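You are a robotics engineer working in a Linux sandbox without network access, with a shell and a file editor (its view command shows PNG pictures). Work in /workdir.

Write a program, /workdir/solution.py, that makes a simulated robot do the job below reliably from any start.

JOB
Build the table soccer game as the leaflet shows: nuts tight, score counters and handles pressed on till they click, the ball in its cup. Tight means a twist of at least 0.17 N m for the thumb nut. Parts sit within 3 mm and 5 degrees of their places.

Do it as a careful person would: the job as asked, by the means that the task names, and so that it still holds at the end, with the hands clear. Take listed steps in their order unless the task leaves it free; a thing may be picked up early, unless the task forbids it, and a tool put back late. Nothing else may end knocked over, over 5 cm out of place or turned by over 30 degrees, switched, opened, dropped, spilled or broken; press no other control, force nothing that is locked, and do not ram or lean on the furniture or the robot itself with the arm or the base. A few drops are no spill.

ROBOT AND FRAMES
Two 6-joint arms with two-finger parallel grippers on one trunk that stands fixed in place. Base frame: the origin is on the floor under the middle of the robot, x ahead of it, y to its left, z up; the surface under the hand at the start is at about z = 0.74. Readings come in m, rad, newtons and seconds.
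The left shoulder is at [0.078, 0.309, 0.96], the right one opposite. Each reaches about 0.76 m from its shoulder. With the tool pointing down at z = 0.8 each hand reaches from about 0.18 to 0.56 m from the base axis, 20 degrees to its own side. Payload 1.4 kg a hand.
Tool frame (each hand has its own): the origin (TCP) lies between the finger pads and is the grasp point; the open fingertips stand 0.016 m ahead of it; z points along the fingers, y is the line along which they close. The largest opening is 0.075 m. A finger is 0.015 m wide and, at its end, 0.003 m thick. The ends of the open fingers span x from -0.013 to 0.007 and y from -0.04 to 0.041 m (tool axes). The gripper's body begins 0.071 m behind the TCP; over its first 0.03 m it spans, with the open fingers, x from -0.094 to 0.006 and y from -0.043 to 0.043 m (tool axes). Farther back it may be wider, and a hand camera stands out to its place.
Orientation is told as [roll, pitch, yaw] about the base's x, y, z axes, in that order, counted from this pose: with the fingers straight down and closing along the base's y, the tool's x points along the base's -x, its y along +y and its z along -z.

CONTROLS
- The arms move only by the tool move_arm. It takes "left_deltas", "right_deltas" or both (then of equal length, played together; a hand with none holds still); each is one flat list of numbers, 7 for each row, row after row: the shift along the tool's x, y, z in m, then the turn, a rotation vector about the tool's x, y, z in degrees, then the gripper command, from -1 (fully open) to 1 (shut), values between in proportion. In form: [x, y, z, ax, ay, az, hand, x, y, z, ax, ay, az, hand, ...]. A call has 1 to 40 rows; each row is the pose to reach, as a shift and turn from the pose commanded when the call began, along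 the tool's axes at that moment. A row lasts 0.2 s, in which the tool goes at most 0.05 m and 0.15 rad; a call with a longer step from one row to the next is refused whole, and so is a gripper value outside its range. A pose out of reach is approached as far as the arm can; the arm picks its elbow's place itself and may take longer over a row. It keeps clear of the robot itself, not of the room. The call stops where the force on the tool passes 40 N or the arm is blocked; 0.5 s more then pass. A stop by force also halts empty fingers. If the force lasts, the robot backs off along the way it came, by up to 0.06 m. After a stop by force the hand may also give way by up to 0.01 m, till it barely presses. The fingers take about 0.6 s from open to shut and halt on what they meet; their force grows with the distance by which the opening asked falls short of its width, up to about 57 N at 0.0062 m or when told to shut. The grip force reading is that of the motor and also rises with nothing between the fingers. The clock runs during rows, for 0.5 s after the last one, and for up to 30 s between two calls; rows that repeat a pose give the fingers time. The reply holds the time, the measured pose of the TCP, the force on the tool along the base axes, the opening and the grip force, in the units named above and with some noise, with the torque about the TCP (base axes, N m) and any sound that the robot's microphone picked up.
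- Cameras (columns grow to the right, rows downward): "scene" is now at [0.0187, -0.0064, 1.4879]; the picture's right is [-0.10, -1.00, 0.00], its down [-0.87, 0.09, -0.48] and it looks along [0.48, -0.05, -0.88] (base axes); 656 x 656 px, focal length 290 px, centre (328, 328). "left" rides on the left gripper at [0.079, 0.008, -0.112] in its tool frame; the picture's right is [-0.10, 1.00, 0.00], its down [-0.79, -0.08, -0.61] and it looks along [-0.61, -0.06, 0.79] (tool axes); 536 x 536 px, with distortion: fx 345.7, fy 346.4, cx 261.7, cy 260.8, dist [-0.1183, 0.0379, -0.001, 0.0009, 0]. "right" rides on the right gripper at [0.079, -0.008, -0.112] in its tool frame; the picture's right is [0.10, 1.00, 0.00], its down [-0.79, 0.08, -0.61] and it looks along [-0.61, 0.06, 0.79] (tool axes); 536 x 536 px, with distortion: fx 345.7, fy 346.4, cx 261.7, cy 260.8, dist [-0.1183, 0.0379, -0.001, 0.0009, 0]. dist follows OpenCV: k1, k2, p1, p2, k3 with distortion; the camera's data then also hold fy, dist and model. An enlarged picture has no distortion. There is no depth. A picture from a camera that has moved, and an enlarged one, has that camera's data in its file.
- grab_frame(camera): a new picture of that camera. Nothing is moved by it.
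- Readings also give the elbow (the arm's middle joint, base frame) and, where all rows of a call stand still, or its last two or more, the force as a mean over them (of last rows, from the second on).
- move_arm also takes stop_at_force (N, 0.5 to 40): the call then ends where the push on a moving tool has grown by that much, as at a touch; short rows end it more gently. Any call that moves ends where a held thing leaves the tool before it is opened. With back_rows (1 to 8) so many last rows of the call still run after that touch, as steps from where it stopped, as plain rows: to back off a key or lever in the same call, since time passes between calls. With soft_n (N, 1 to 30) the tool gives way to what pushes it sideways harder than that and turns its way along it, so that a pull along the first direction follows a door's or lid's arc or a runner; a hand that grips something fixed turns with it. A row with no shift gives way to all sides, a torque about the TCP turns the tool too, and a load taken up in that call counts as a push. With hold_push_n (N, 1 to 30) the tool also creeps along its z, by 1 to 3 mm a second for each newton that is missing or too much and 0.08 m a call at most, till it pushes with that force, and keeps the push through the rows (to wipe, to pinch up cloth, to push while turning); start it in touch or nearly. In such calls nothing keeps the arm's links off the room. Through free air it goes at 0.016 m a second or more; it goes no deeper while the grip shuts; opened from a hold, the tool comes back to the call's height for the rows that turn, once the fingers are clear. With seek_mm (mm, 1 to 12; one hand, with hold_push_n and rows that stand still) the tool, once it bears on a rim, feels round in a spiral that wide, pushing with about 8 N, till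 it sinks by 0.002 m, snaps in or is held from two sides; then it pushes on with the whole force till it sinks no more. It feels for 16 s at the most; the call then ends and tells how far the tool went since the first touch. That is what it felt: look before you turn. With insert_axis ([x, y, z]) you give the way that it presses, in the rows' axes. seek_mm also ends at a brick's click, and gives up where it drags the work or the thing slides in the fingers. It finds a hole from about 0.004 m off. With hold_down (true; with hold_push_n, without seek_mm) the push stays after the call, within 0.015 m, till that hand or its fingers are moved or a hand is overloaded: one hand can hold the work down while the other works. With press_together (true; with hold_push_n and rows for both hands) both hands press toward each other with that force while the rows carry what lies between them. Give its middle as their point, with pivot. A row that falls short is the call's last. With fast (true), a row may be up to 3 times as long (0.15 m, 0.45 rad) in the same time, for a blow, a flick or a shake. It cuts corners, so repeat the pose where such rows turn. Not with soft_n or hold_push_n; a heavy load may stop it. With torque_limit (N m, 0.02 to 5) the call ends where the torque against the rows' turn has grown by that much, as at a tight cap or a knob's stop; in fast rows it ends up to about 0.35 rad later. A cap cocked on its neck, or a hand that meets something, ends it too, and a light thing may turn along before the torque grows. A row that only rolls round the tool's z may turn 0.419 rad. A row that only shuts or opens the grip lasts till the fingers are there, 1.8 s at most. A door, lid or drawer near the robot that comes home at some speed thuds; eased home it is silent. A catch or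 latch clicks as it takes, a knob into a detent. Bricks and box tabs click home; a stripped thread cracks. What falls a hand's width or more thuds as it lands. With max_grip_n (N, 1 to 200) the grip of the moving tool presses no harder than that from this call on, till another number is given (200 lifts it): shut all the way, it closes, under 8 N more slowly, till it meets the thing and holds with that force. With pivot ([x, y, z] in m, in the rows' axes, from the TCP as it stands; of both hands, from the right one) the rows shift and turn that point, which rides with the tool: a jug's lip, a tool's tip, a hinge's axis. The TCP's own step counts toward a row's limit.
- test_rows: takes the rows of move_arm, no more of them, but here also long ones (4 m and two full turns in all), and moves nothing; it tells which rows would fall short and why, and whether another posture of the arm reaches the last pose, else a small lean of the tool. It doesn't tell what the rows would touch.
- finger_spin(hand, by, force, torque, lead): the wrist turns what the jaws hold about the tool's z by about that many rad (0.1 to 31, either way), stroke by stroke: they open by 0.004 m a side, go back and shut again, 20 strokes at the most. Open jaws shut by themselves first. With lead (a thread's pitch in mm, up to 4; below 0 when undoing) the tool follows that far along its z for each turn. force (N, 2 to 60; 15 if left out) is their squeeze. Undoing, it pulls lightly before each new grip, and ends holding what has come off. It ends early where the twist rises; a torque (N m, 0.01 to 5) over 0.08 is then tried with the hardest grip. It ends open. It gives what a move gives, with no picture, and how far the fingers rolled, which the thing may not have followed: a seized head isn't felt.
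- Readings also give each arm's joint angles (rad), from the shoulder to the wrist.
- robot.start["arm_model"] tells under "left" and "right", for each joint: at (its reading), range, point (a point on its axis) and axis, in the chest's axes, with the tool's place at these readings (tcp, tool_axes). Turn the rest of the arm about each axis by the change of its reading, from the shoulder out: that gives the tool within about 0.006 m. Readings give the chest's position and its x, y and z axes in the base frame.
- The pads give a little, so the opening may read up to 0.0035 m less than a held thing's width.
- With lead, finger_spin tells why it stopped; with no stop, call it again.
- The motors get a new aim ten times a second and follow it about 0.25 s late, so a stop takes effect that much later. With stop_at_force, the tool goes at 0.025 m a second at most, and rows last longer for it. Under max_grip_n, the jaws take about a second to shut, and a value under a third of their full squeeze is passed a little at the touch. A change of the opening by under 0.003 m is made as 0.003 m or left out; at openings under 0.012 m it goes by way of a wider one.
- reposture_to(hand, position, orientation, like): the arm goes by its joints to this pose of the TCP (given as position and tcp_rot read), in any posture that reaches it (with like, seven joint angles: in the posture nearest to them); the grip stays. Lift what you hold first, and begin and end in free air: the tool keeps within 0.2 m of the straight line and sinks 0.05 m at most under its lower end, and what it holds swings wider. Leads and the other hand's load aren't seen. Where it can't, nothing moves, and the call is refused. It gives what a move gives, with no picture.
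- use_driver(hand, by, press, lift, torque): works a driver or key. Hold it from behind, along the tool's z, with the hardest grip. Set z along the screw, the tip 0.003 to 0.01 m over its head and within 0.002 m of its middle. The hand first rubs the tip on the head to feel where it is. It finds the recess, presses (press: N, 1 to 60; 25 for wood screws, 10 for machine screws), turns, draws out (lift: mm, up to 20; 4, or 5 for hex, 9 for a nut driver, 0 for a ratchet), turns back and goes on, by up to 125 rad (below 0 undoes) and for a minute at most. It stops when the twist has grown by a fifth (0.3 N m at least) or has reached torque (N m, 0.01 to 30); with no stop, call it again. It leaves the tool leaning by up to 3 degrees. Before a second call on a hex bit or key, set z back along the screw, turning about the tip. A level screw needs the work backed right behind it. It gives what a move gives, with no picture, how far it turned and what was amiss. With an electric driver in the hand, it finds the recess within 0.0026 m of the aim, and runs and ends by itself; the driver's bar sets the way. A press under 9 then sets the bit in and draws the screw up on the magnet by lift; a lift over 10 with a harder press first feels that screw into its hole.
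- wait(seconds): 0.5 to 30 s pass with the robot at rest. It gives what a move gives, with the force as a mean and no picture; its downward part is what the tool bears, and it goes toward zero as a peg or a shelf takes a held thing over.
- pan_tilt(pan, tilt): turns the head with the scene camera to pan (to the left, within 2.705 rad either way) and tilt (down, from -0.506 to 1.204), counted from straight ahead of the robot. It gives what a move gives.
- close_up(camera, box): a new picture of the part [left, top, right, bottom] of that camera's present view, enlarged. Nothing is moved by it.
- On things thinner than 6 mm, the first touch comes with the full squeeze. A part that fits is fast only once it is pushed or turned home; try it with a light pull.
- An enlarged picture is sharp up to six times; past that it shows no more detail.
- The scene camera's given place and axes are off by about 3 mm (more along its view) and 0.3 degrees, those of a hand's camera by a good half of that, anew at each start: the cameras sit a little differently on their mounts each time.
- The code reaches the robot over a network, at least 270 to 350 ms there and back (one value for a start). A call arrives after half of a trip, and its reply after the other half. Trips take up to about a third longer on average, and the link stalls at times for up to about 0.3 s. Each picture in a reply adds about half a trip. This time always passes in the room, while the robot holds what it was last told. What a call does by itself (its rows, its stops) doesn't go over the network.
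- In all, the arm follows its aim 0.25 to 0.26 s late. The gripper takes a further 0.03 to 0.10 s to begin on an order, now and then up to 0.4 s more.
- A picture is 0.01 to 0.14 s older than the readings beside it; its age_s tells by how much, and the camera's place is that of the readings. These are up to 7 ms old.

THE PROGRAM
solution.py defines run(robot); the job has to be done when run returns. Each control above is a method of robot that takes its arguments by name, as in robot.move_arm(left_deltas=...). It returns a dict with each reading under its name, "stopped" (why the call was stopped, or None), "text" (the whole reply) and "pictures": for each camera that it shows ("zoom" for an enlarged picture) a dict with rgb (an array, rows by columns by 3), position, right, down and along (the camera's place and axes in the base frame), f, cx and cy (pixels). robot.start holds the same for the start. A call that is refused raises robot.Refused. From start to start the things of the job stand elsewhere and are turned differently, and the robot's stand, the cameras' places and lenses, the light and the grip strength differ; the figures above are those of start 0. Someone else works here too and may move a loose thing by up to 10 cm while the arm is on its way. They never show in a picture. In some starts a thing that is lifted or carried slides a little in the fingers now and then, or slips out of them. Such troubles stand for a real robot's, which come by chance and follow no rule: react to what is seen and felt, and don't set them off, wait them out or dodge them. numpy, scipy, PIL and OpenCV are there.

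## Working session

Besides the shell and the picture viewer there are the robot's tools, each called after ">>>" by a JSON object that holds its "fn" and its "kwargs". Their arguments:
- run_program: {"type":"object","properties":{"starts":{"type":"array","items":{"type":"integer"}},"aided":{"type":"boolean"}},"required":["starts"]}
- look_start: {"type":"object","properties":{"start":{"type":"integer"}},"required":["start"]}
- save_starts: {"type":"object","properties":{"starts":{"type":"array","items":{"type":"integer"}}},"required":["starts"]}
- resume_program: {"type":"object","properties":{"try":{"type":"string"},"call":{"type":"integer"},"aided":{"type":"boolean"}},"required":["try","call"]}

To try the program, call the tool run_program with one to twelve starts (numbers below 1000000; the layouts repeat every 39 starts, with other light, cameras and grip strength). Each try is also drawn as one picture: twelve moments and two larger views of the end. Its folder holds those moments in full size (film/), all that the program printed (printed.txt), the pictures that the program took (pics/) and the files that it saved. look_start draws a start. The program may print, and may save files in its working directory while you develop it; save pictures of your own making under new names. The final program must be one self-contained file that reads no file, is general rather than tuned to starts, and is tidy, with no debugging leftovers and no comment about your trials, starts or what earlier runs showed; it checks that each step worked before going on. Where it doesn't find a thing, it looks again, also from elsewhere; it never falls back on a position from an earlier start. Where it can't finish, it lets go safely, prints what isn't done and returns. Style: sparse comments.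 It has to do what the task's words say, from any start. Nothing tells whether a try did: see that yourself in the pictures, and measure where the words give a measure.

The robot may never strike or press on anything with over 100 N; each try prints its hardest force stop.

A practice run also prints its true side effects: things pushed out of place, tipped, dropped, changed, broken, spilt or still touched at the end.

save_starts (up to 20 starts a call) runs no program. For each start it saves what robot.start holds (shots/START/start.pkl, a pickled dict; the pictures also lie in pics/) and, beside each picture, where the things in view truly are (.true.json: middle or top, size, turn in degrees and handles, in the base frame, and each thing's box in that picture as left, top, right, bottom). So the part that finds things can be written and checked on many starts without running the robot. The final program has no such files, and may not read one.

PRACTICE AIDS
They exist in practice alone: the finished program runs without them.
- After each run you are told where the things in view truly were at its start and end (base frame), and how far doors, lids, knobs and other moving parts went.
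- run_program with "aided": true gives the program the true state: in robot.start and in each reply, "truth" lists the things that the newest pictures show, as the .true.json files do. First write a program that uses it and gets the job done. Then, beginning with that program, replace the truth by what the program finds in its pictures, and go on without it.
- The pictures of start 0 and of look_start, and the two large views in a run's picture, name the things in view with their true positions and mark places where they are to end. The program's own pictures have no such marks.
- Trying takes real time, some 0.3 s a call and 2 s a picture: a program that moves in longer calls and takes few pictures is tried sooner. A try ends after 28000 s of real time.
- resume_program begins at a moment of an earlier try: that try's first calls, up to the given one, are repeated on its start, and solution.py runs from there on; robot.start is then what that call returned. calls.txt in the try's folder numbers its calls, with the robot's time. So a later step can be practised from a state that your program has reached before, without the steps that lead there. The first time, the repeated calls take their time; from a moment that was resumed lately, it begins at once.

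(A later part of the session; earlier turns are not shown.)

View /workdir/start0/pics/000_scene.png

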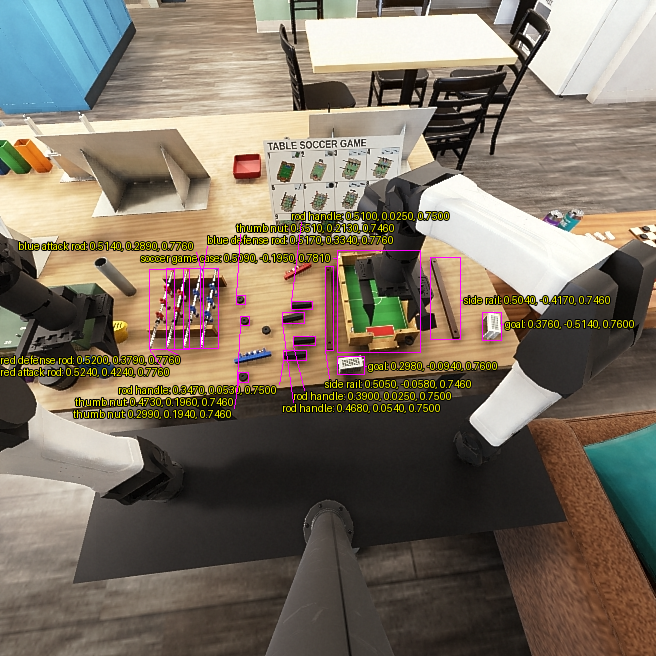

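```bash
cd /workdir && cat dev/vt.py dev/mont.py dev/pm.py dev/lay.py; ls runs/005_start0 runs/003_start0 runs/004_start0 runs/002_start1; cat shots/0/pics/000_scene.true.json | head -120
```

```text
import numpy as np, json, cv2, glob, pickle
from PIL import Image
np.set_printoptions(precision=4,suppress=True,linewidth=160)
def load(f):
    c=json.load(open(f[:-4]+'.json')); c['rgb']=np.array(Image.open(f).convert('RGB')); return c
def ray(c,u,v):
    return np.array(c['right'])*(u-c['cx'])/c['f']+np.array(c['down'])*(v-c['cy'])/c['f']+np.array(c['along'])
def onz(c,u,v,z):
    d=ray(c,u,v); p=np.array(c['position']); return p+d*(z-p[2])/d[2]
def crop(img,box,k,step=10):
    x0,y0,x1,y1=box
    im=cv2.resize(img[y0:y1,x0:x1],None,fx=k,fy=k,interpolation=cv2.INTER_CUBIC)
    for x in range(-(-x0//step)*step,x1,step):
        X=int((x-x0+.5)*k); cv2.line(im,(X,0),(X,6),(0,255,255),1)
        if x%(2*step)==0: cv2.putText(im,str(x),(X-10,18),0,.35,(0,255,255),1)
    for y in range(-(-y0//step)*step,y1,step):
        Y=int((y-y0+.5)*k); cv2.line(im,(0,Y),(6,Y),(0,255,255),1)
        if y%(2*step)==0: cv2.putText(im,str(y),(8,Y+4),0,.35,(0,255,255),1)
    return im
import sys
from PIL import Image, ImageDraw
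def mont(files,cols=3,size=None,out='/tmp/m.png'):
    ims=[Image.open(f).convert('RGB') if isinstance(f,str) else Image.fromarray(f) for f in files]
    if size: ims=[im.resize((size,int(size*im.height/im.width)),Image.LANCZOS) for im in ims]
    w=max(i.width for i in ims);h=max(i.height for i in ims)
    W=Image.new('RGB',(w*min(cols,len(ims)),h*((len(ims)+cols-1)//cols)))
    for i,im in enumerate(ims):
        if isinstance(files[i],str): ImageDraw.Draw(im).text((3,3),files[i].split('/')[-1],fill=(255,255,0))
        W.paste(im,((i%cols)*w,(i//cols)*h))
    W.save(out)
if __name__=='__main__':
    mont(sys.argv[3:],int(sys.argv[1]),int(sys.argv[2]) or None)
import sys,pickle,cv2,numpy as np
sys.path.insert(0,'/workdir/dev')
from mont import mont
d=sys.argv[1]; ims=[]
for t in sys.argv[4:]:
    im=pickle.load(open(f'{d}/p_{t}.pkl','rb'))[0]['rgb'].copy(); cv2.putText(im,t,(4,16),0,.6,(255,255,0),1); ims.append(im)
mont(ims,int(sys.argv[2]),int(sys.argv[3]))
import sys; sys.path.insert(0,'/workdir/dev')
from vt import *
from mont import mont
ims=[]
for i in range(27):
    s=pickle.load(open(f'/workdir/shots/{i}/start.pkl','rb')); seen={}
    for c in ['scene','left','right']:
        for t in json.load(open(f'/workdir/shots/{i}/pics/000_{c}.true.json'))['things']: seen[(t['name'],tuple(t['centre']))]=t
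    out=[]
    for t in seen.values():
        x,y,_=t['centre']; r=min(np.hypot(x-.06,y-.3),np.hypot(x-.06,y+.3))
        if 'case' in t['name'] or t['name']=='red defense rod' or (r>0.59) or 'count' in t['name'] or x<0.26: out.append(f"{t['name'].replace('soccer game ','').replace('score counter','c').replace('red defense rod','RD').replace('thumb ','').replace('side ','').replace('small ','')}({x:.2f},{y:.2f},{t['yaw']:.0f}"+(f",t{t['tilt']}" if 'count' in t['name'] else '')+(f",r{r:.3f})" if r>.59 else ')'))
    print(i,'H' if s.get('head pan, tilt') else 'F',' '.join(out))
runs/002_start1:
pics

runs/003_start0:
calls.txt
film
film.png
pics
printed.txt
solution.py

runs/004_start0:
calls.txt
film
film.png
log.pkl
pics
printed.txt
solution.py

runs/005_start0:
calls.txt
film
film.png
log.pkl
p_counter0.pkl
p_counter1.pkl
p_counter2.pkl
p_counter3.pkl
p_counter4.pkl
p_fing0.pkl
p_fing1.pkl
p_fing2.pkl
p_fing3.pkl
p_goal0.pkl
p_goal1.pkl
p_goal2.pkl
p_grip0.pkl
p_grip1.pkl
p_handle0.pkl
p_handle1.pkl
p_handle2.pkl
p_ledge0.pkl
p_ledge1.pkl
p_nut0.pkl
p_nut1.pkl
p_pin0.pkl
p_rack0.pkl
p_rack1.pkl
p_rack2.pkl
p_rack3.pkl
p_rail0.pkl
p_rod0.pkl
p_rod1.pkl
p_rod2.pkl
p_rod3.pkl
p_stud0.pkl
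pics
printed.txt
solution.py
{"time_s": 0.0, "things": [{"name": "soccer game case", "centre": [0.509, -0.195, 0.781], "size": [0.19, 0.351, 0.082], "yaw": -90.0, "tilt": 0, "foot_top_z": [0.74, 0.821], "box": [337, 250, 420, 352]}, {"name": "red defense rod", "centre": [0.52, 0.379, 0.776], "size": [0.054, 0.011, 0.272], "yaw": -87.0, "tilt": 90, "foot_top_z": [0.749, 0.803], "box": [166, 268, 189, 349]}, {"name": "blue attack rod", "centre": [0.514, 0.289, 0.776], "size": [0.054, 0.011, 0.272], "yaw": -95.0, "tilt": 90, "foot_top_z": [0.749, 0.803], "box": [200, 268, 218, 348]}, {"name": "red attack rod", "centre": [0.524, 0.424, 0.776], "size": [0.054, 0.011, 0.272], "yaw": -95.0, "tilt": 90, "foot_top_z": [0.749, 0.803], "box": [149, 269, 174, 349]}, {"name": "blue defense rod", "centre": [0.517, 0.334, 0.776], "size": [0.054, 0.011, 0.272], "yaw": -87.0, "tilt": 90, "foot_top_z": [0.749, 0.803], "box": [183, 268, 203, 348]}, {"name": "goal", "centre": [0.298, -0.094, 0.76], "size": [0.072, 0.03, 0.04], "yaw": 92.0, "tilt": 0, "foot_top_z": [0.74, 0.78], "box": [337, 356, 364, 374]}, {"name": "side rail", "centre": [0.505, -0.058, 0.746], "size": [0.018, 0.3, 0.012], "yaw": -95.0, "tilt": 0, "foot_top_z": [0.74, 0.752], "box": [325, 266, 333, 350]}, {"name": "goal", "centre": [0.376, -0.514, 0.76], "size": [0.072, 0.03, 0.04], "yaw": 162.0, "tilt": 0, "foot_top_z": [0.74, 0.78], "box": [482, 312, 501, 340]}, {"name": "side rail", "centre": [0.504, -0.417, 0.746], "size": [0.018, 0.3, 0.012], "yaw": -93.0, "tilt": 0, "foot_top_z": [0.74, 0.752], "box": [430, 257, 460, 339]}, {"name": "rod handle", "centre": [0.347, 0.053, 0.75], "size": [0.02, 0.02, 0.062], "yaw": 179.0, "tilt": 90, "foot_top_z": [0.74, 0.76], "box": [283, 350, 306, 360]}, {"name": "thumb nut", "centre":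 [0.551, 0.213, 0.746], "size": [0.025, 0.024, 0.012], "yaw": 43.0, "tilt": 0, "foot_top_z": [0.74, 0.752], "box": [236, 295, 245, 304]}, {"name": "rod handle", "centre": [0.39, 0.025, 0.75], "size": [0.02, 0.02, 0.062], "yaw": 0.0, "tilt": 90, "foot_top_z": [0.74, 0.76], "box": [293, 336, 315, 345]}, {"name": "thumb nut", "centre": [0.473, 0.196, 0.746], "size": [0.025, 0.024, 0.012], "yaw": -85.0, "tilt": 0, "foot_top_z": [0.74, 0.752], "box": [240, 316, 249, 325]}, {"name": "rod handle", "centre": [0.468, 0.054, 0.75], "size": [0.02, 0.02, 0.062], "yaw": -172.0, "tilt": 90, "foot_top_z": [0.74, 0.76], "box": [282, 312, 304, 323]}, {"name": "thumb nut", "centre": [0.299, 0.194, 0.746], "size": [0.025, 0.024, 0.012], "yaw": 44.0, "tilt": 0, "foot_top_z": [0.74, 0.752], "box": [238, 372, 248, 382]}, {"name": "rod handle", "centre": [0.51, 0.025, 0.75], "size": [0.02, 0.02, 0.062], "yaw": 0.0, "tilt": 90, "foot_top_z": [0.74, 0.76], "box": [291, 301, 312, 309]}]}
```

```bash
cd /workdir && python3 dev/pm.py runs/005_start0 3 536 counter0 counter1 counter2 counter3 counter4 nut0 && cp /tmp/m.png /tmp/m1.png && python3 dev/pm.py runs/005_start0 3 536 rack0 rack1 rack2 rack3 rod0 rod1 && cp /tmp/m.png /tmp/m2.png && python3 dev/pm.py runs/005_start0 3 536 rod2 rod3 goal0 goal1 goal2 rail0 && cp /tmp/m.png /tmp/m3.png && python3 dev/pm.py runs/005_start0 3 536 handle0 handle1 ledge0 ledge1 stud0 pin0 && cp /tmp/m.png /tmp/m4.png; ls runs/002_start1/pics runs/003_start0/pics
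```

```text
runs/002_start1/pics:
000_left.json
000_left.png
000_right.json
000_right.png
000_scene.json
000_scene.png

runs/003_start0/pics:
000_left.json
000_left.png
000_right.json
000_right.png
000_scene.json
000_scene.png
002_scene.json
002_scene.png
003_zoom.json
003_zoom.png
004_zoom.json
004_zoom.png
005_zoom.json
005_zoom.png
006_zoom.json
006_zoom.png
007_zoom.json
007_zoom.png
008_zoom.json
008_zoom.png
009_zoom.json
009_zoom.png
010_zoom.json
010_zoom.png
```

View /tmp/m1.png

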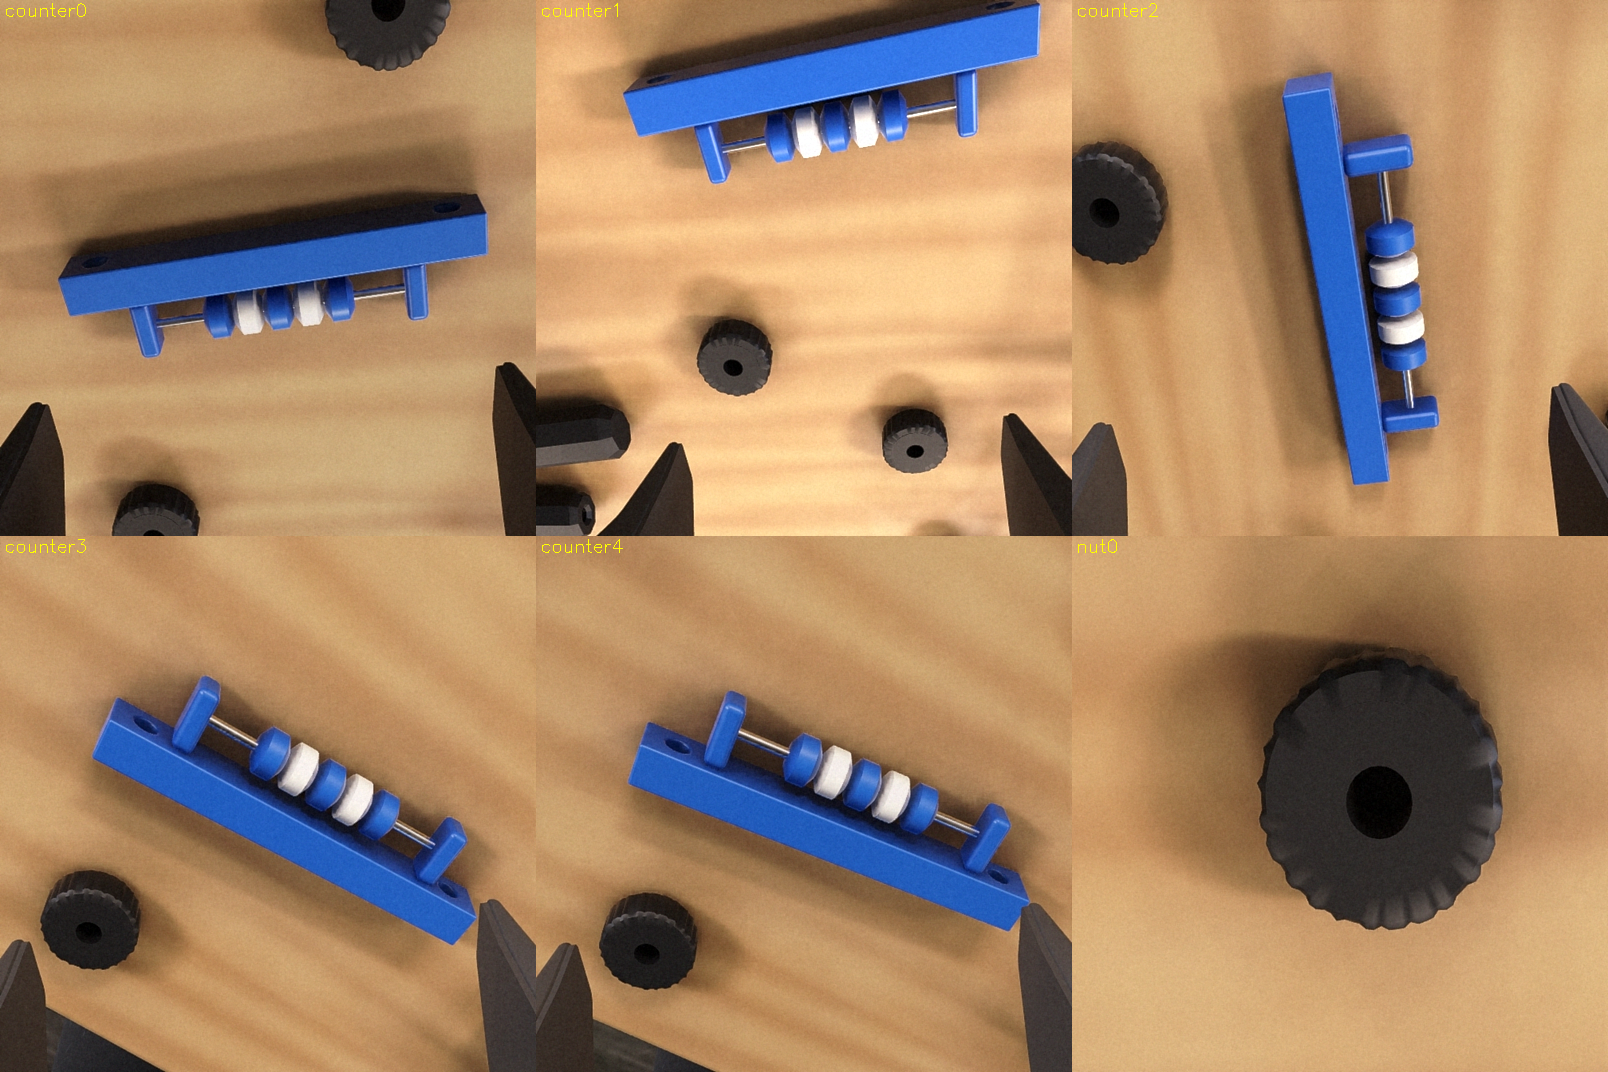

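View /tmp/m2.png

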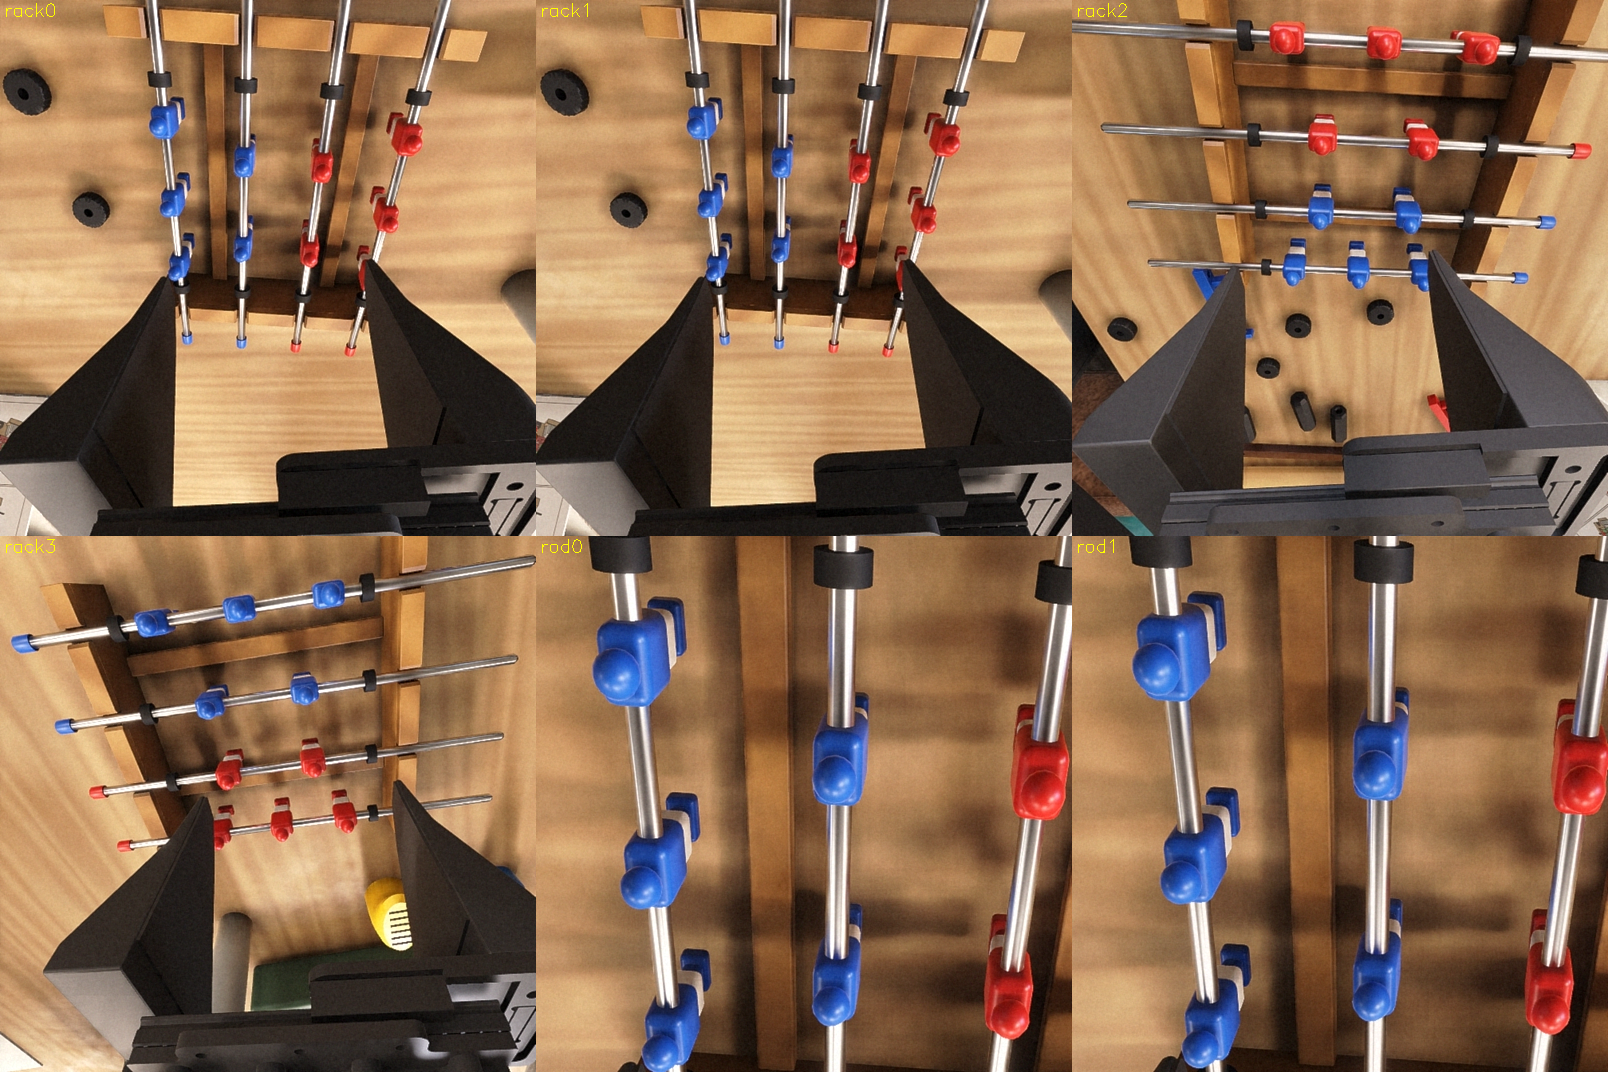

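View /tmp/m3.png

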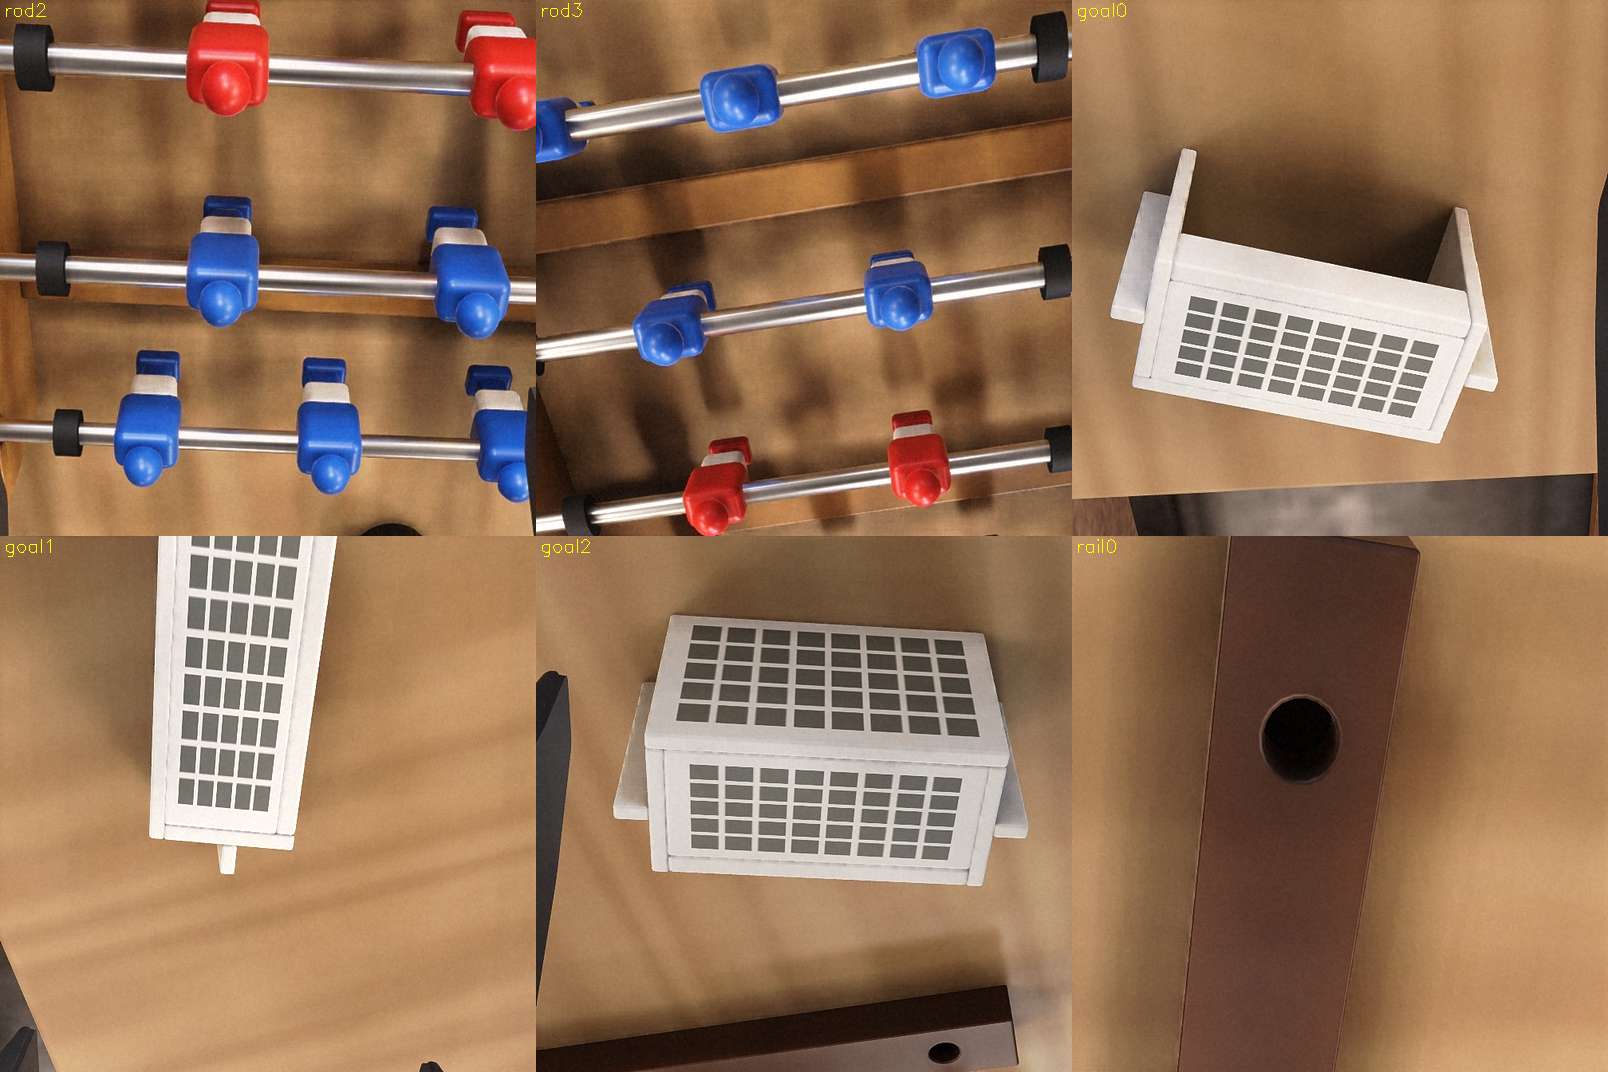

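View /tmp/m4.png

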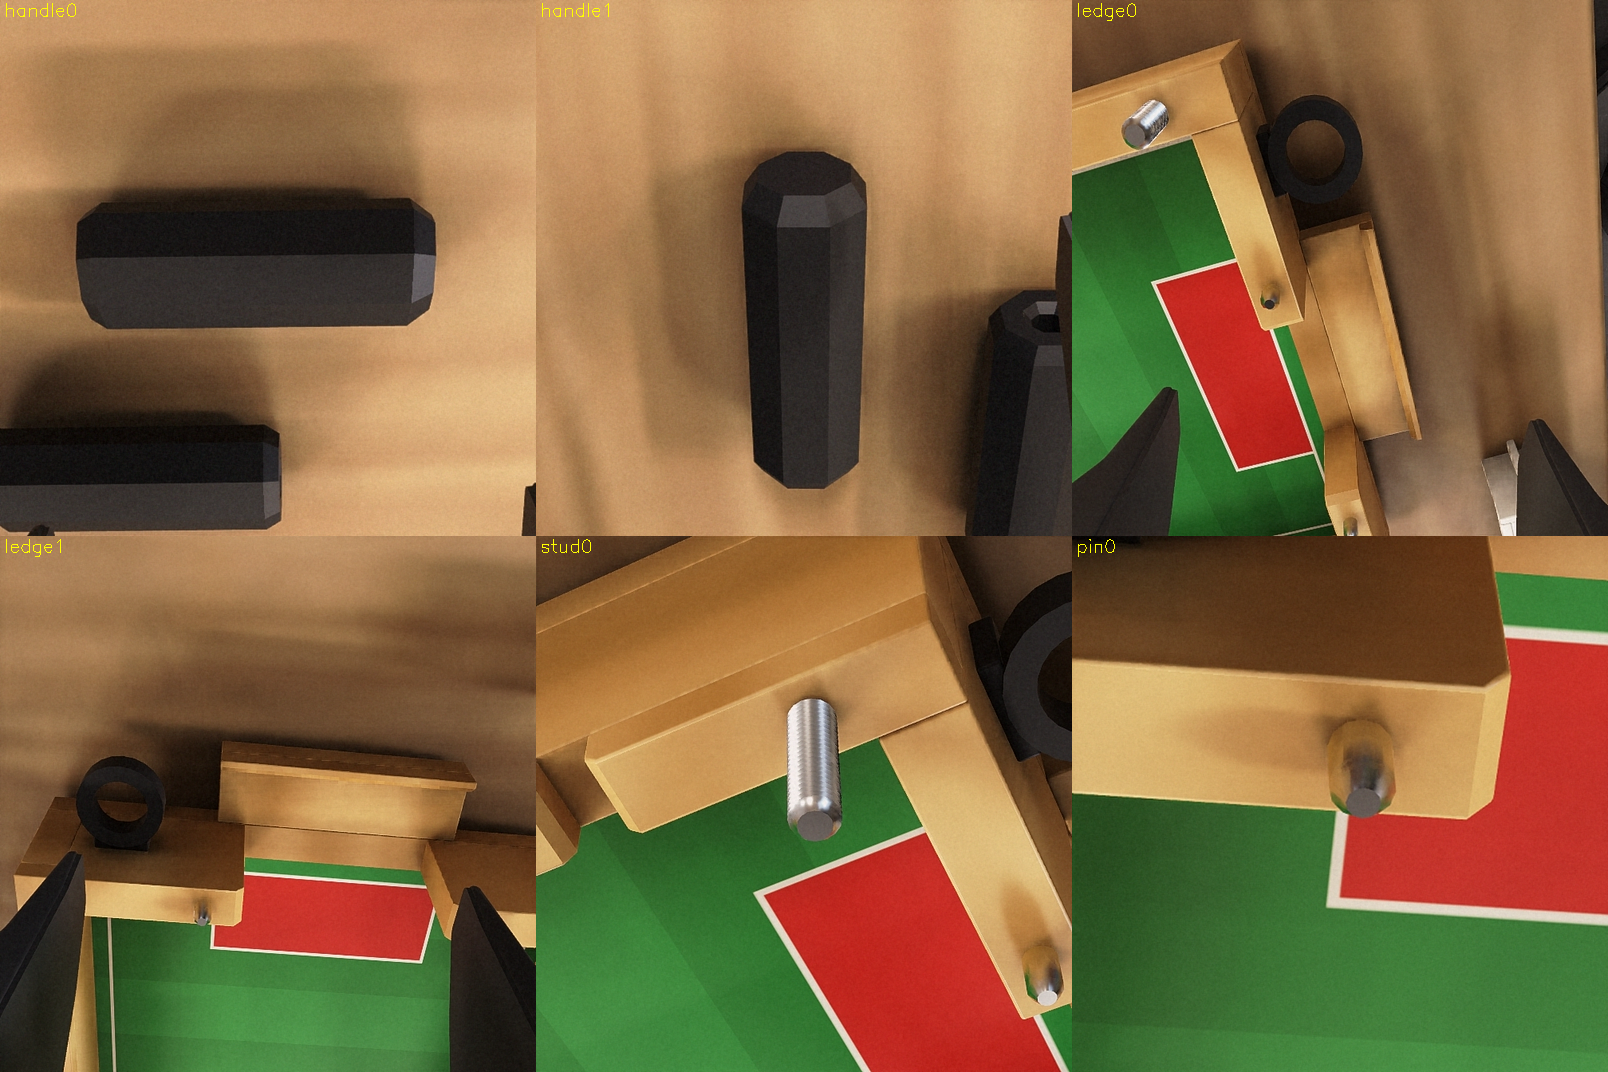

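```bash
cd /workdir && python3 dev/mont.py 3 520 runs/003_start0/pics/00[3-9]_zoom.png runs/003_start0/pics/010_zoom.png; ls runs/004_start0/pics | head -80; cat runs/004_start0/calls.txt | head -60
```

```text
000_left.json
000_left.png
000_right.json
000_right.png
000_scene.json
000_scene.png
003_zoom.json
003_zoom.png
004_right.json
004_right.png
008_zoom.json
008_zoom.png
009_right.json
009_right.png
012_zoom.json
012_zoom.png
013_right.json
013_right.png
017_zoom.json
017_zoom.png
018_right.json
018_right.png
021_zoom.json
021_zoom.png
022_right.json
022_right.png
026_zoom.json
026_zoom.png
027_right.json
027_right.png
031_zoom.json
031_zoom.png
032_right.json
032_right.png
035_zoom.json
035_zoom.png
037_right.json
037_right.png
041_zoom.json
041_zoom.png
042_right.json
042_right.png
046_zoom.json
046_zoom.png
047_right.json
047_right.png
050_zoom.json
050_zoom.png
051_right.json
051_right.png
055_zoom.json
055_zoom.png
056_right.json
056_right.png
060_zoom.json
060_zoom.png
061_right.json
061_right.png
064_zoom.json
064_zoom.png
065_right.json
065_right.png
069_zoom.json
069_zoom.png
070_right.json
070_right.png
074_zoom.json
074_zoom.png
075_right.json
075_right.png
079_zoom.json
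079_zoom.png
080_right.json
080_right.png
084_zoom.json
084_zoom.png
085_right.json
085_right.png
086_zoom.json
086_zoom.png
1 1.1 s move_arm
2 2.1 s move_arm
3 2.4 s close_up
4 2.9 s grab_frame
5 4.2 s move_arm
6 5.2 s move_arm
7 5.5 s close_up
8 6.0 s grab_frame
9 7.7 s move_arm
10 8.7 s move_arm
11 9.0 s close_up
12 9.5 s grab_frame
13 11.2 s move_arm
14 12.2 s move_arm
15 12.5 s close_up
16 13.0 s grab_frame
17 14.6 s move_arm
18 15.6 s move_arm
19 15.8 s close_up
20 16.3 s grab_frame
21 19.5 s move_arm
22 20.5 s move_arm
23 20.8 s close_up
24 21.2 s grab_frame
25 23.0 s move_arm
26 24.0 s move_arm
27 24.3 s close_up
28 24.7 s grab_frame
29 26.7 s move_arm
30 27.7 s move_arm
31 28.1 s close_up
32 28.5 s grab_frame
33 33.7 s move_arm
34 34.9 s move_arm
35 35.1 s close_up
36 35.6 s grab_frame
37 37.6 s move_arm
38 38.7 s move_arm
39 39.0 s close_up
40 39.4 s grab_frame
41 41.5 s move_arm
42 42.5 s move_arm
43 42.8 s close_up
44 43.2 s grab_frame
45 47.2 s move_arm
46 48.2 s move_arm
47 48.5 s close_up
48 48.9 s grab_frame
49 51.9 s move_arm
50 52.9 s move_arm
51 53.2 s close_up
52 53.6 s grab_frame
53 55.6 s move_arm
54 56.6 s move_arm
55 56.9 s close_up
56 57.3 s grab_frame
57 60.5 s move_arm
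58 61.5 s move_arm
59 61.8 s close_up
60 62.2 s grab_frame
```

View /tmp/m.png

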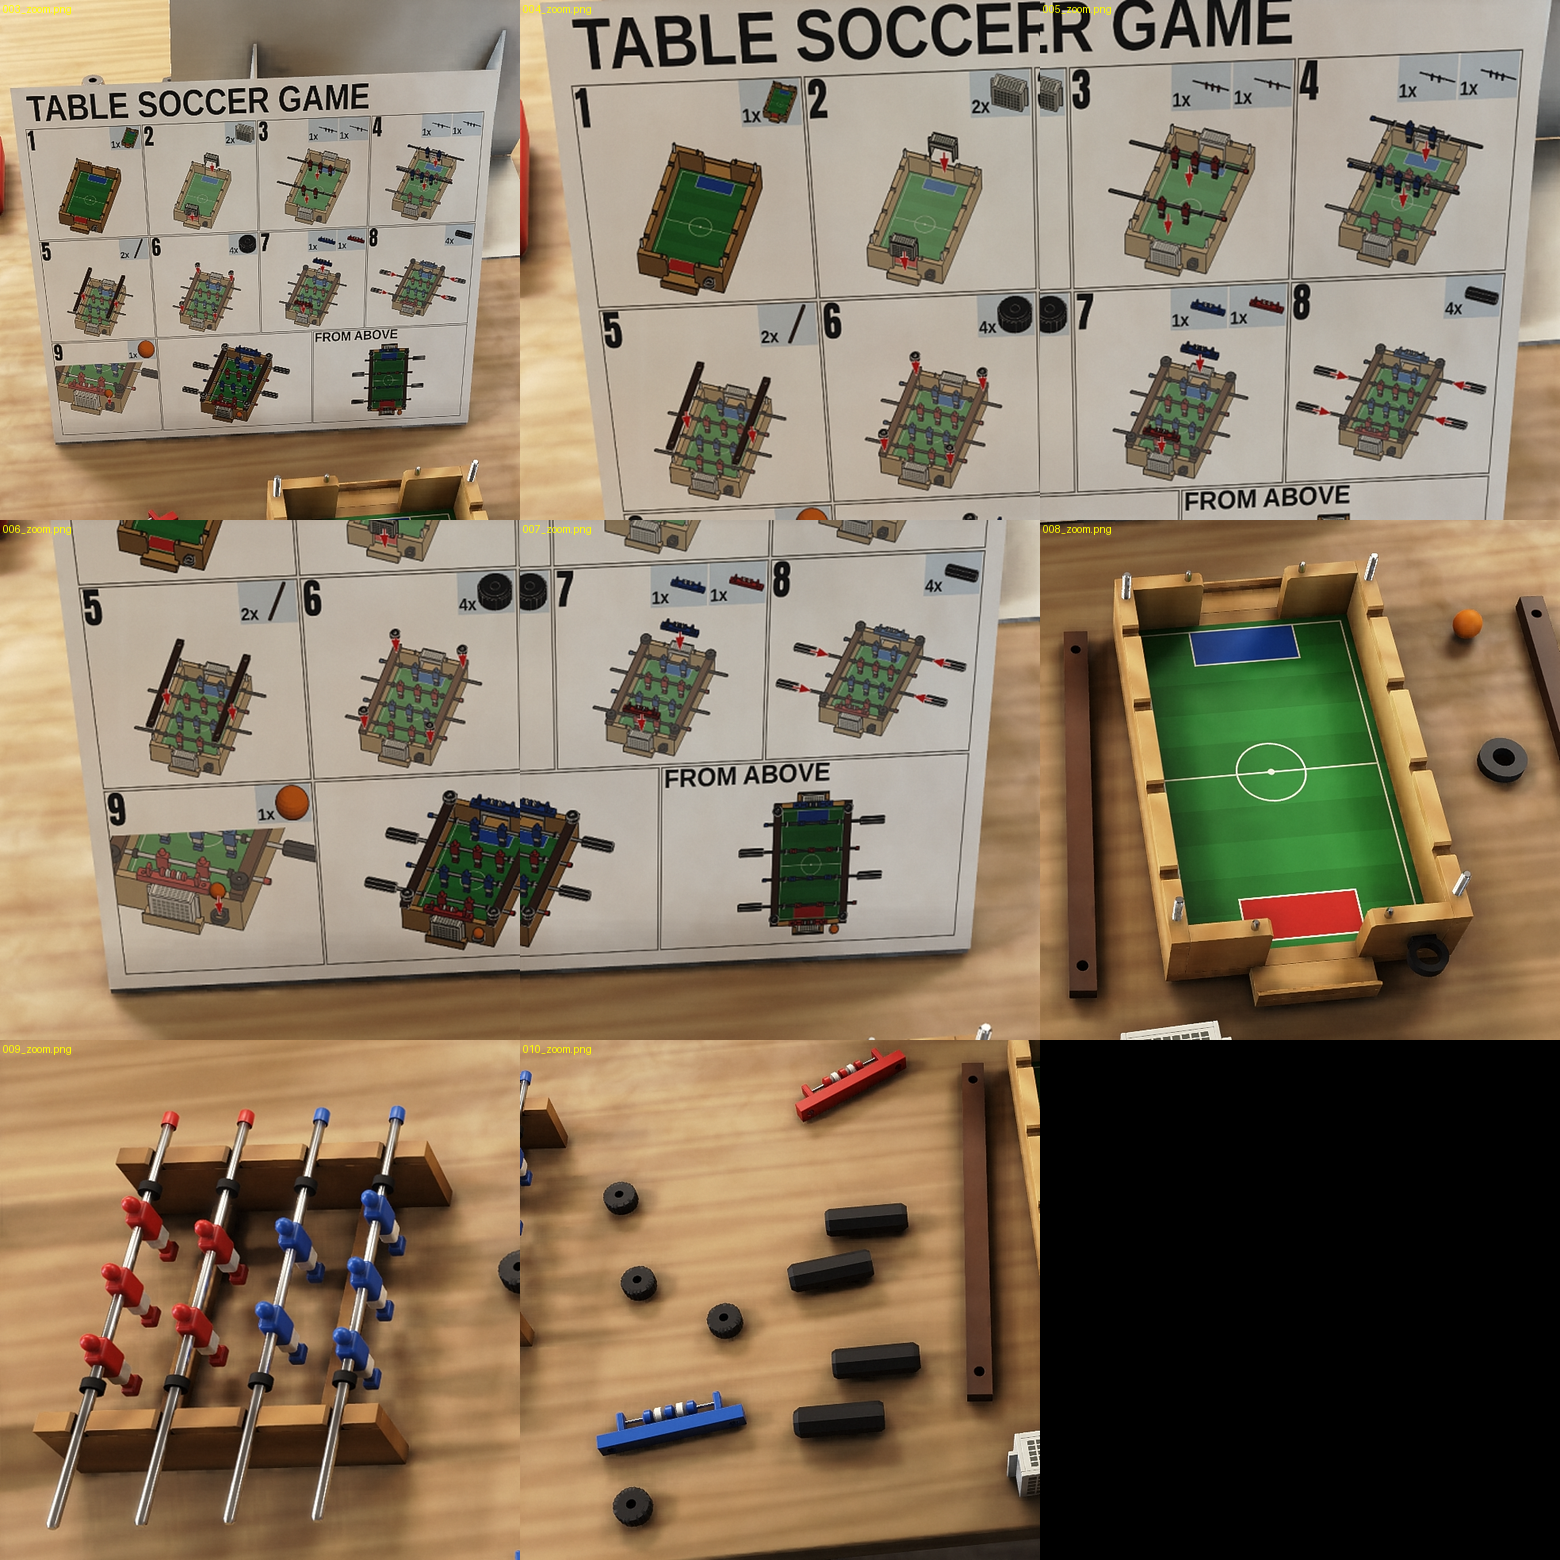

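```bash
cd /workdir && cat dev/casefit2.py; python3 dev/pm.py runs/005_start0 3 536 grip0 grip1 fing0 fing1 fing2 fing3; cat dev/e2.py | head -60
```

```text
from casefit import *
exec(open('/workdir/src/d_fit.py').read())
import time
from mont import mont
fs=sorted(glob.glob('/workdir/runs/004_start0/pics/*_zoom.png'))
def fingers(w):
    S=[]
    for s in (1,-1):
        def ring(z,x0,x1,t): return [(x0,s*w/2,z),(x1,s*w/2,z),(x1,s*(w/2+t),z),(x0,s*(w/2+t),z)]
        S.append([ring(16,-6,0,3),ring(-71,-70,6,38)])
    S.append(box(-94,6,-60,60,-140,-66))
    return Body(S,step=8)
F=fingers(75)
log=pickle.load(open('/workdir/runs/004_start0/log.pkl','rb'))
rd=[log[i-1][3] for i,l in enumerate(log) if l[1]=='close_up']
def toolT(e,h): return frame(e[h+'_position'],Rotation.from_euler('xyz',e[h+'_tcp_rot']).as_matrix()@DOWN)
views=[];rds=[]
for k in list(range(14))+[18]:
    c=load(fs[k]); 
    views.append(View(c,camT(c),[(F,toolT(rd[k],'right'),0.003)] if k<18 else [])); views[-1].c=c; rds.append(rd[k])
T0=flat(.509,-.195,0)
g=dict(G); B=case(g)
Ts=[]
for v in views:
    t=time.time(); r=fit([v],B,T0,loose(6,1.5),rounds=4); Ts.append(r.pose)
    d=gap(T0,r.pose); print(np.round(d[:3]*1000,1),np.round(np.degrees(d[3:]),2),round(r.score,2),round(r.count),round(r.doubt()*1000,2),round(time.time()-t,2))
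keys=[k for k in g if k!='W']
for it in range(6):
    B=case(g); dP=[]
    for k in keys:
        for e in (0.01,-0.01,0.003):
            g2=dict(g); g2[k]+=e; B2=case(g2)
            if len(B2.p)==len(B.p): break
        dP.append((B2.p-B.p)/e if len(B2.p)==len(B.p) else 0*B.p)
    dP=np.array(dP); n=len(keys); H=np.eye(n+6*len(views))*1e-3; H[:n,:n]=np.eye(n)*0.5; b=np.zeros(len(H)); rms=[]
    for j,v in enumerate(views):
        i,uv,nr,rim,J,w=edge_samples(v,B,Ts[j],())
        pl,pw=edge_candidates(v,uv,nr,B.kind[i]==2,rim,7,None)
        blur=[2.5,2,1.5,1.2,1,1][it]; like=pw*np.exp(-.5*(pl/blur)**2); like/=like.sum(1,keepdims=True)+.15; like*=w[:,None]
        A=np.zeros((len(i),len(H))); A[:,:n]=np.einsum('kid,id->ik',dP[:,i],J[:,:3]); A[:,n+6*j:n+6*j+6]=J
        H+=A.T@(A*like.sum(1)[:,None]); b+=A.T@(like*pl).sum(1); rms.append(np.sqrt((like*pl**2).sum()/like.sum()))
    x=np.linalg.solve(H,b)
    for k,d in zip(keys,x): g[k]+=d
    Ts=[nudge(T,x[n+6*j:n+6*j+6]) for j,T in enumerate(Ts)]
    print(np.round(np.mean(rms),2))
print({k:round(float(v),2) for k,v in g.items()})
B=case(g)
for T in Ts: d=gap(T0,T); print(np.round(d[:3]*1000,1),np.round(np.degrees(d[3:]),2))
pickle.dump((g,[inv(v.pose)@T for v,T in zip(views,Ts)],rds),open('/tmp/cf.pkl','wb'))
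ims=[]
for j in (3,6,9,11):
    v=views[j]; ims.append(draw(v.c,inv(v.pose)@Ts[j],B,2)[:800])
mont(ims,2,900)
def run(robot):
    b=Bot(robot)
    def view(h,P,yaw,pitch,rad,tag,up=0.085,back=0.0):
        R=rpyd(0,0,yaw)@Rot.from_rotvec([0,np.radians(pitch),0]).as_matrix()
        p=np.array(P)+[0,0,up]+R[:,0]*np.array([1,1,0])*back
        p0,_=b.pose(h)
        b.go(h,p,R); b.go(h,p,R)
        o=zoom_at(b,h,np.array(P)+[0.004,0,0.004],rad,tag)
        print(tag,[ (t['name'],t['centre'],t['size'],t['yaw'],t['tilt']) for t in o.get('truth',[]) if 'count' in t['name']][:2])
    h='left'
    b.go('right',(0.3,-0.35,0.98),rpyd(0,0,0))
    b.go(h,(0.35,0.17,0.95),rpyd(0,0,0))
    for i,(yaw,pitch,back) in enumerate(((0,0,0),(0,-10,-0.06),(-90,0,0),(-140,0,0.01),(70,0,0.01))): view(h,(0.355,0.17,0.75),yaw,pitch,0.06,f'counter{i}',back=back)
    view(h,(0.299,0.194,0.746),0,0,0.025,'nut0',0.05,-0.05)
    view(h,(0.299,0.194,0.746),0,0,0.025,'nut1',0.04,0.02)
    view(h,(0.347,0.053,0.75),0,0,0.045,'handle0',0.06,-0.03)
    view(h,(0.347,0.053,0.75),-90,0,0.045,'handle1',0.05,0.02)
    view(h,(0.39,0.025,0.75),-90,0,0.045,'handle2',0.05,0.02)
    b.go(h,(0.4,0.2,0.9),rpyd(0,0,0))
    for i,(yaw,pitch,back) in enumerate(((0,0,0),(0,-15,-0.07),(-90,0,0),(80,0,0.0))):
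        view(h,(0.517,0.356,0.78),yaw,pitch*-1,0.15,f'rack{i}',0.12,back)
        zoom_at(b,h,(0.517,0.334,0.78),0.06,f'rod{i}')
    b.go(h,(0.40,0.2,0.92),rpyd(0,0,-90))
    zoom_at(b,'scene',(0.40,0.2,1.0),0.17,'grip0')
    for i,g in enumerate((-1,-0.3,0.4,1)):
        b.grip[h]=g; p,R=b.pose(h); b.go(h,p,R); b.go(h,p,R)
        o=b.call('close_up',camera=h,box=[0,0,536,536]); keep(b,o,f'fing{i}'); print(b.last[h+'_grip_width'],o['pictures']['zoom']['f'],o['pictures']['zoom']['rgb'].shape)
    b.go(h,(0.45,0.1,1.0),rpyd(0,0,0)@Rot.from_rotvec([np.radians(70),0,0]).as_matrix()); zoom_at(b,'scene',b.pose(h)[0]+[0,0.08,0.02],0.17,'grip1')
    h='right'
    view(h,(0.376,-0.514,0.76),-100,0,0.05,'goal0',0.06,0.05)
    view(h,(0.376,-0.514,0.76),-18,0,0.05,'goal1',0.07,-0.06)
    view(h,(0.376,-0.514,0.76),70,0,0.05,'goal2',0.06,0.04)
    view(h,(0.373,-0.41,0.752),0,0,0.025,'rail0',0.05,-0.04)
    b.go(h,(0.36,-0.3,0.9),rpyd(0,0,0))
    view(h,(0.35,-0.22,0.76),70,0,0.08,'ledge0',0.11,0.0)
    view(h,(0.35,-0.22,0.76),0,0,0.08,'ledge1',0.11,0.02)
    view(h,(0.378,-0.284,0.81),60,0,0.03,'stud0',0.05,0.02)
    view(h,(0.365,-0.237,0.80),0,0,0.02,'pin0',0.05,0.02)
    o=b.call('close_up',camera=h,box=[0,0,536,300]); print(o['pictures']['zoom']['rgb'].shape,o['pictures']['zoom']['f'])
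    b.save()
```

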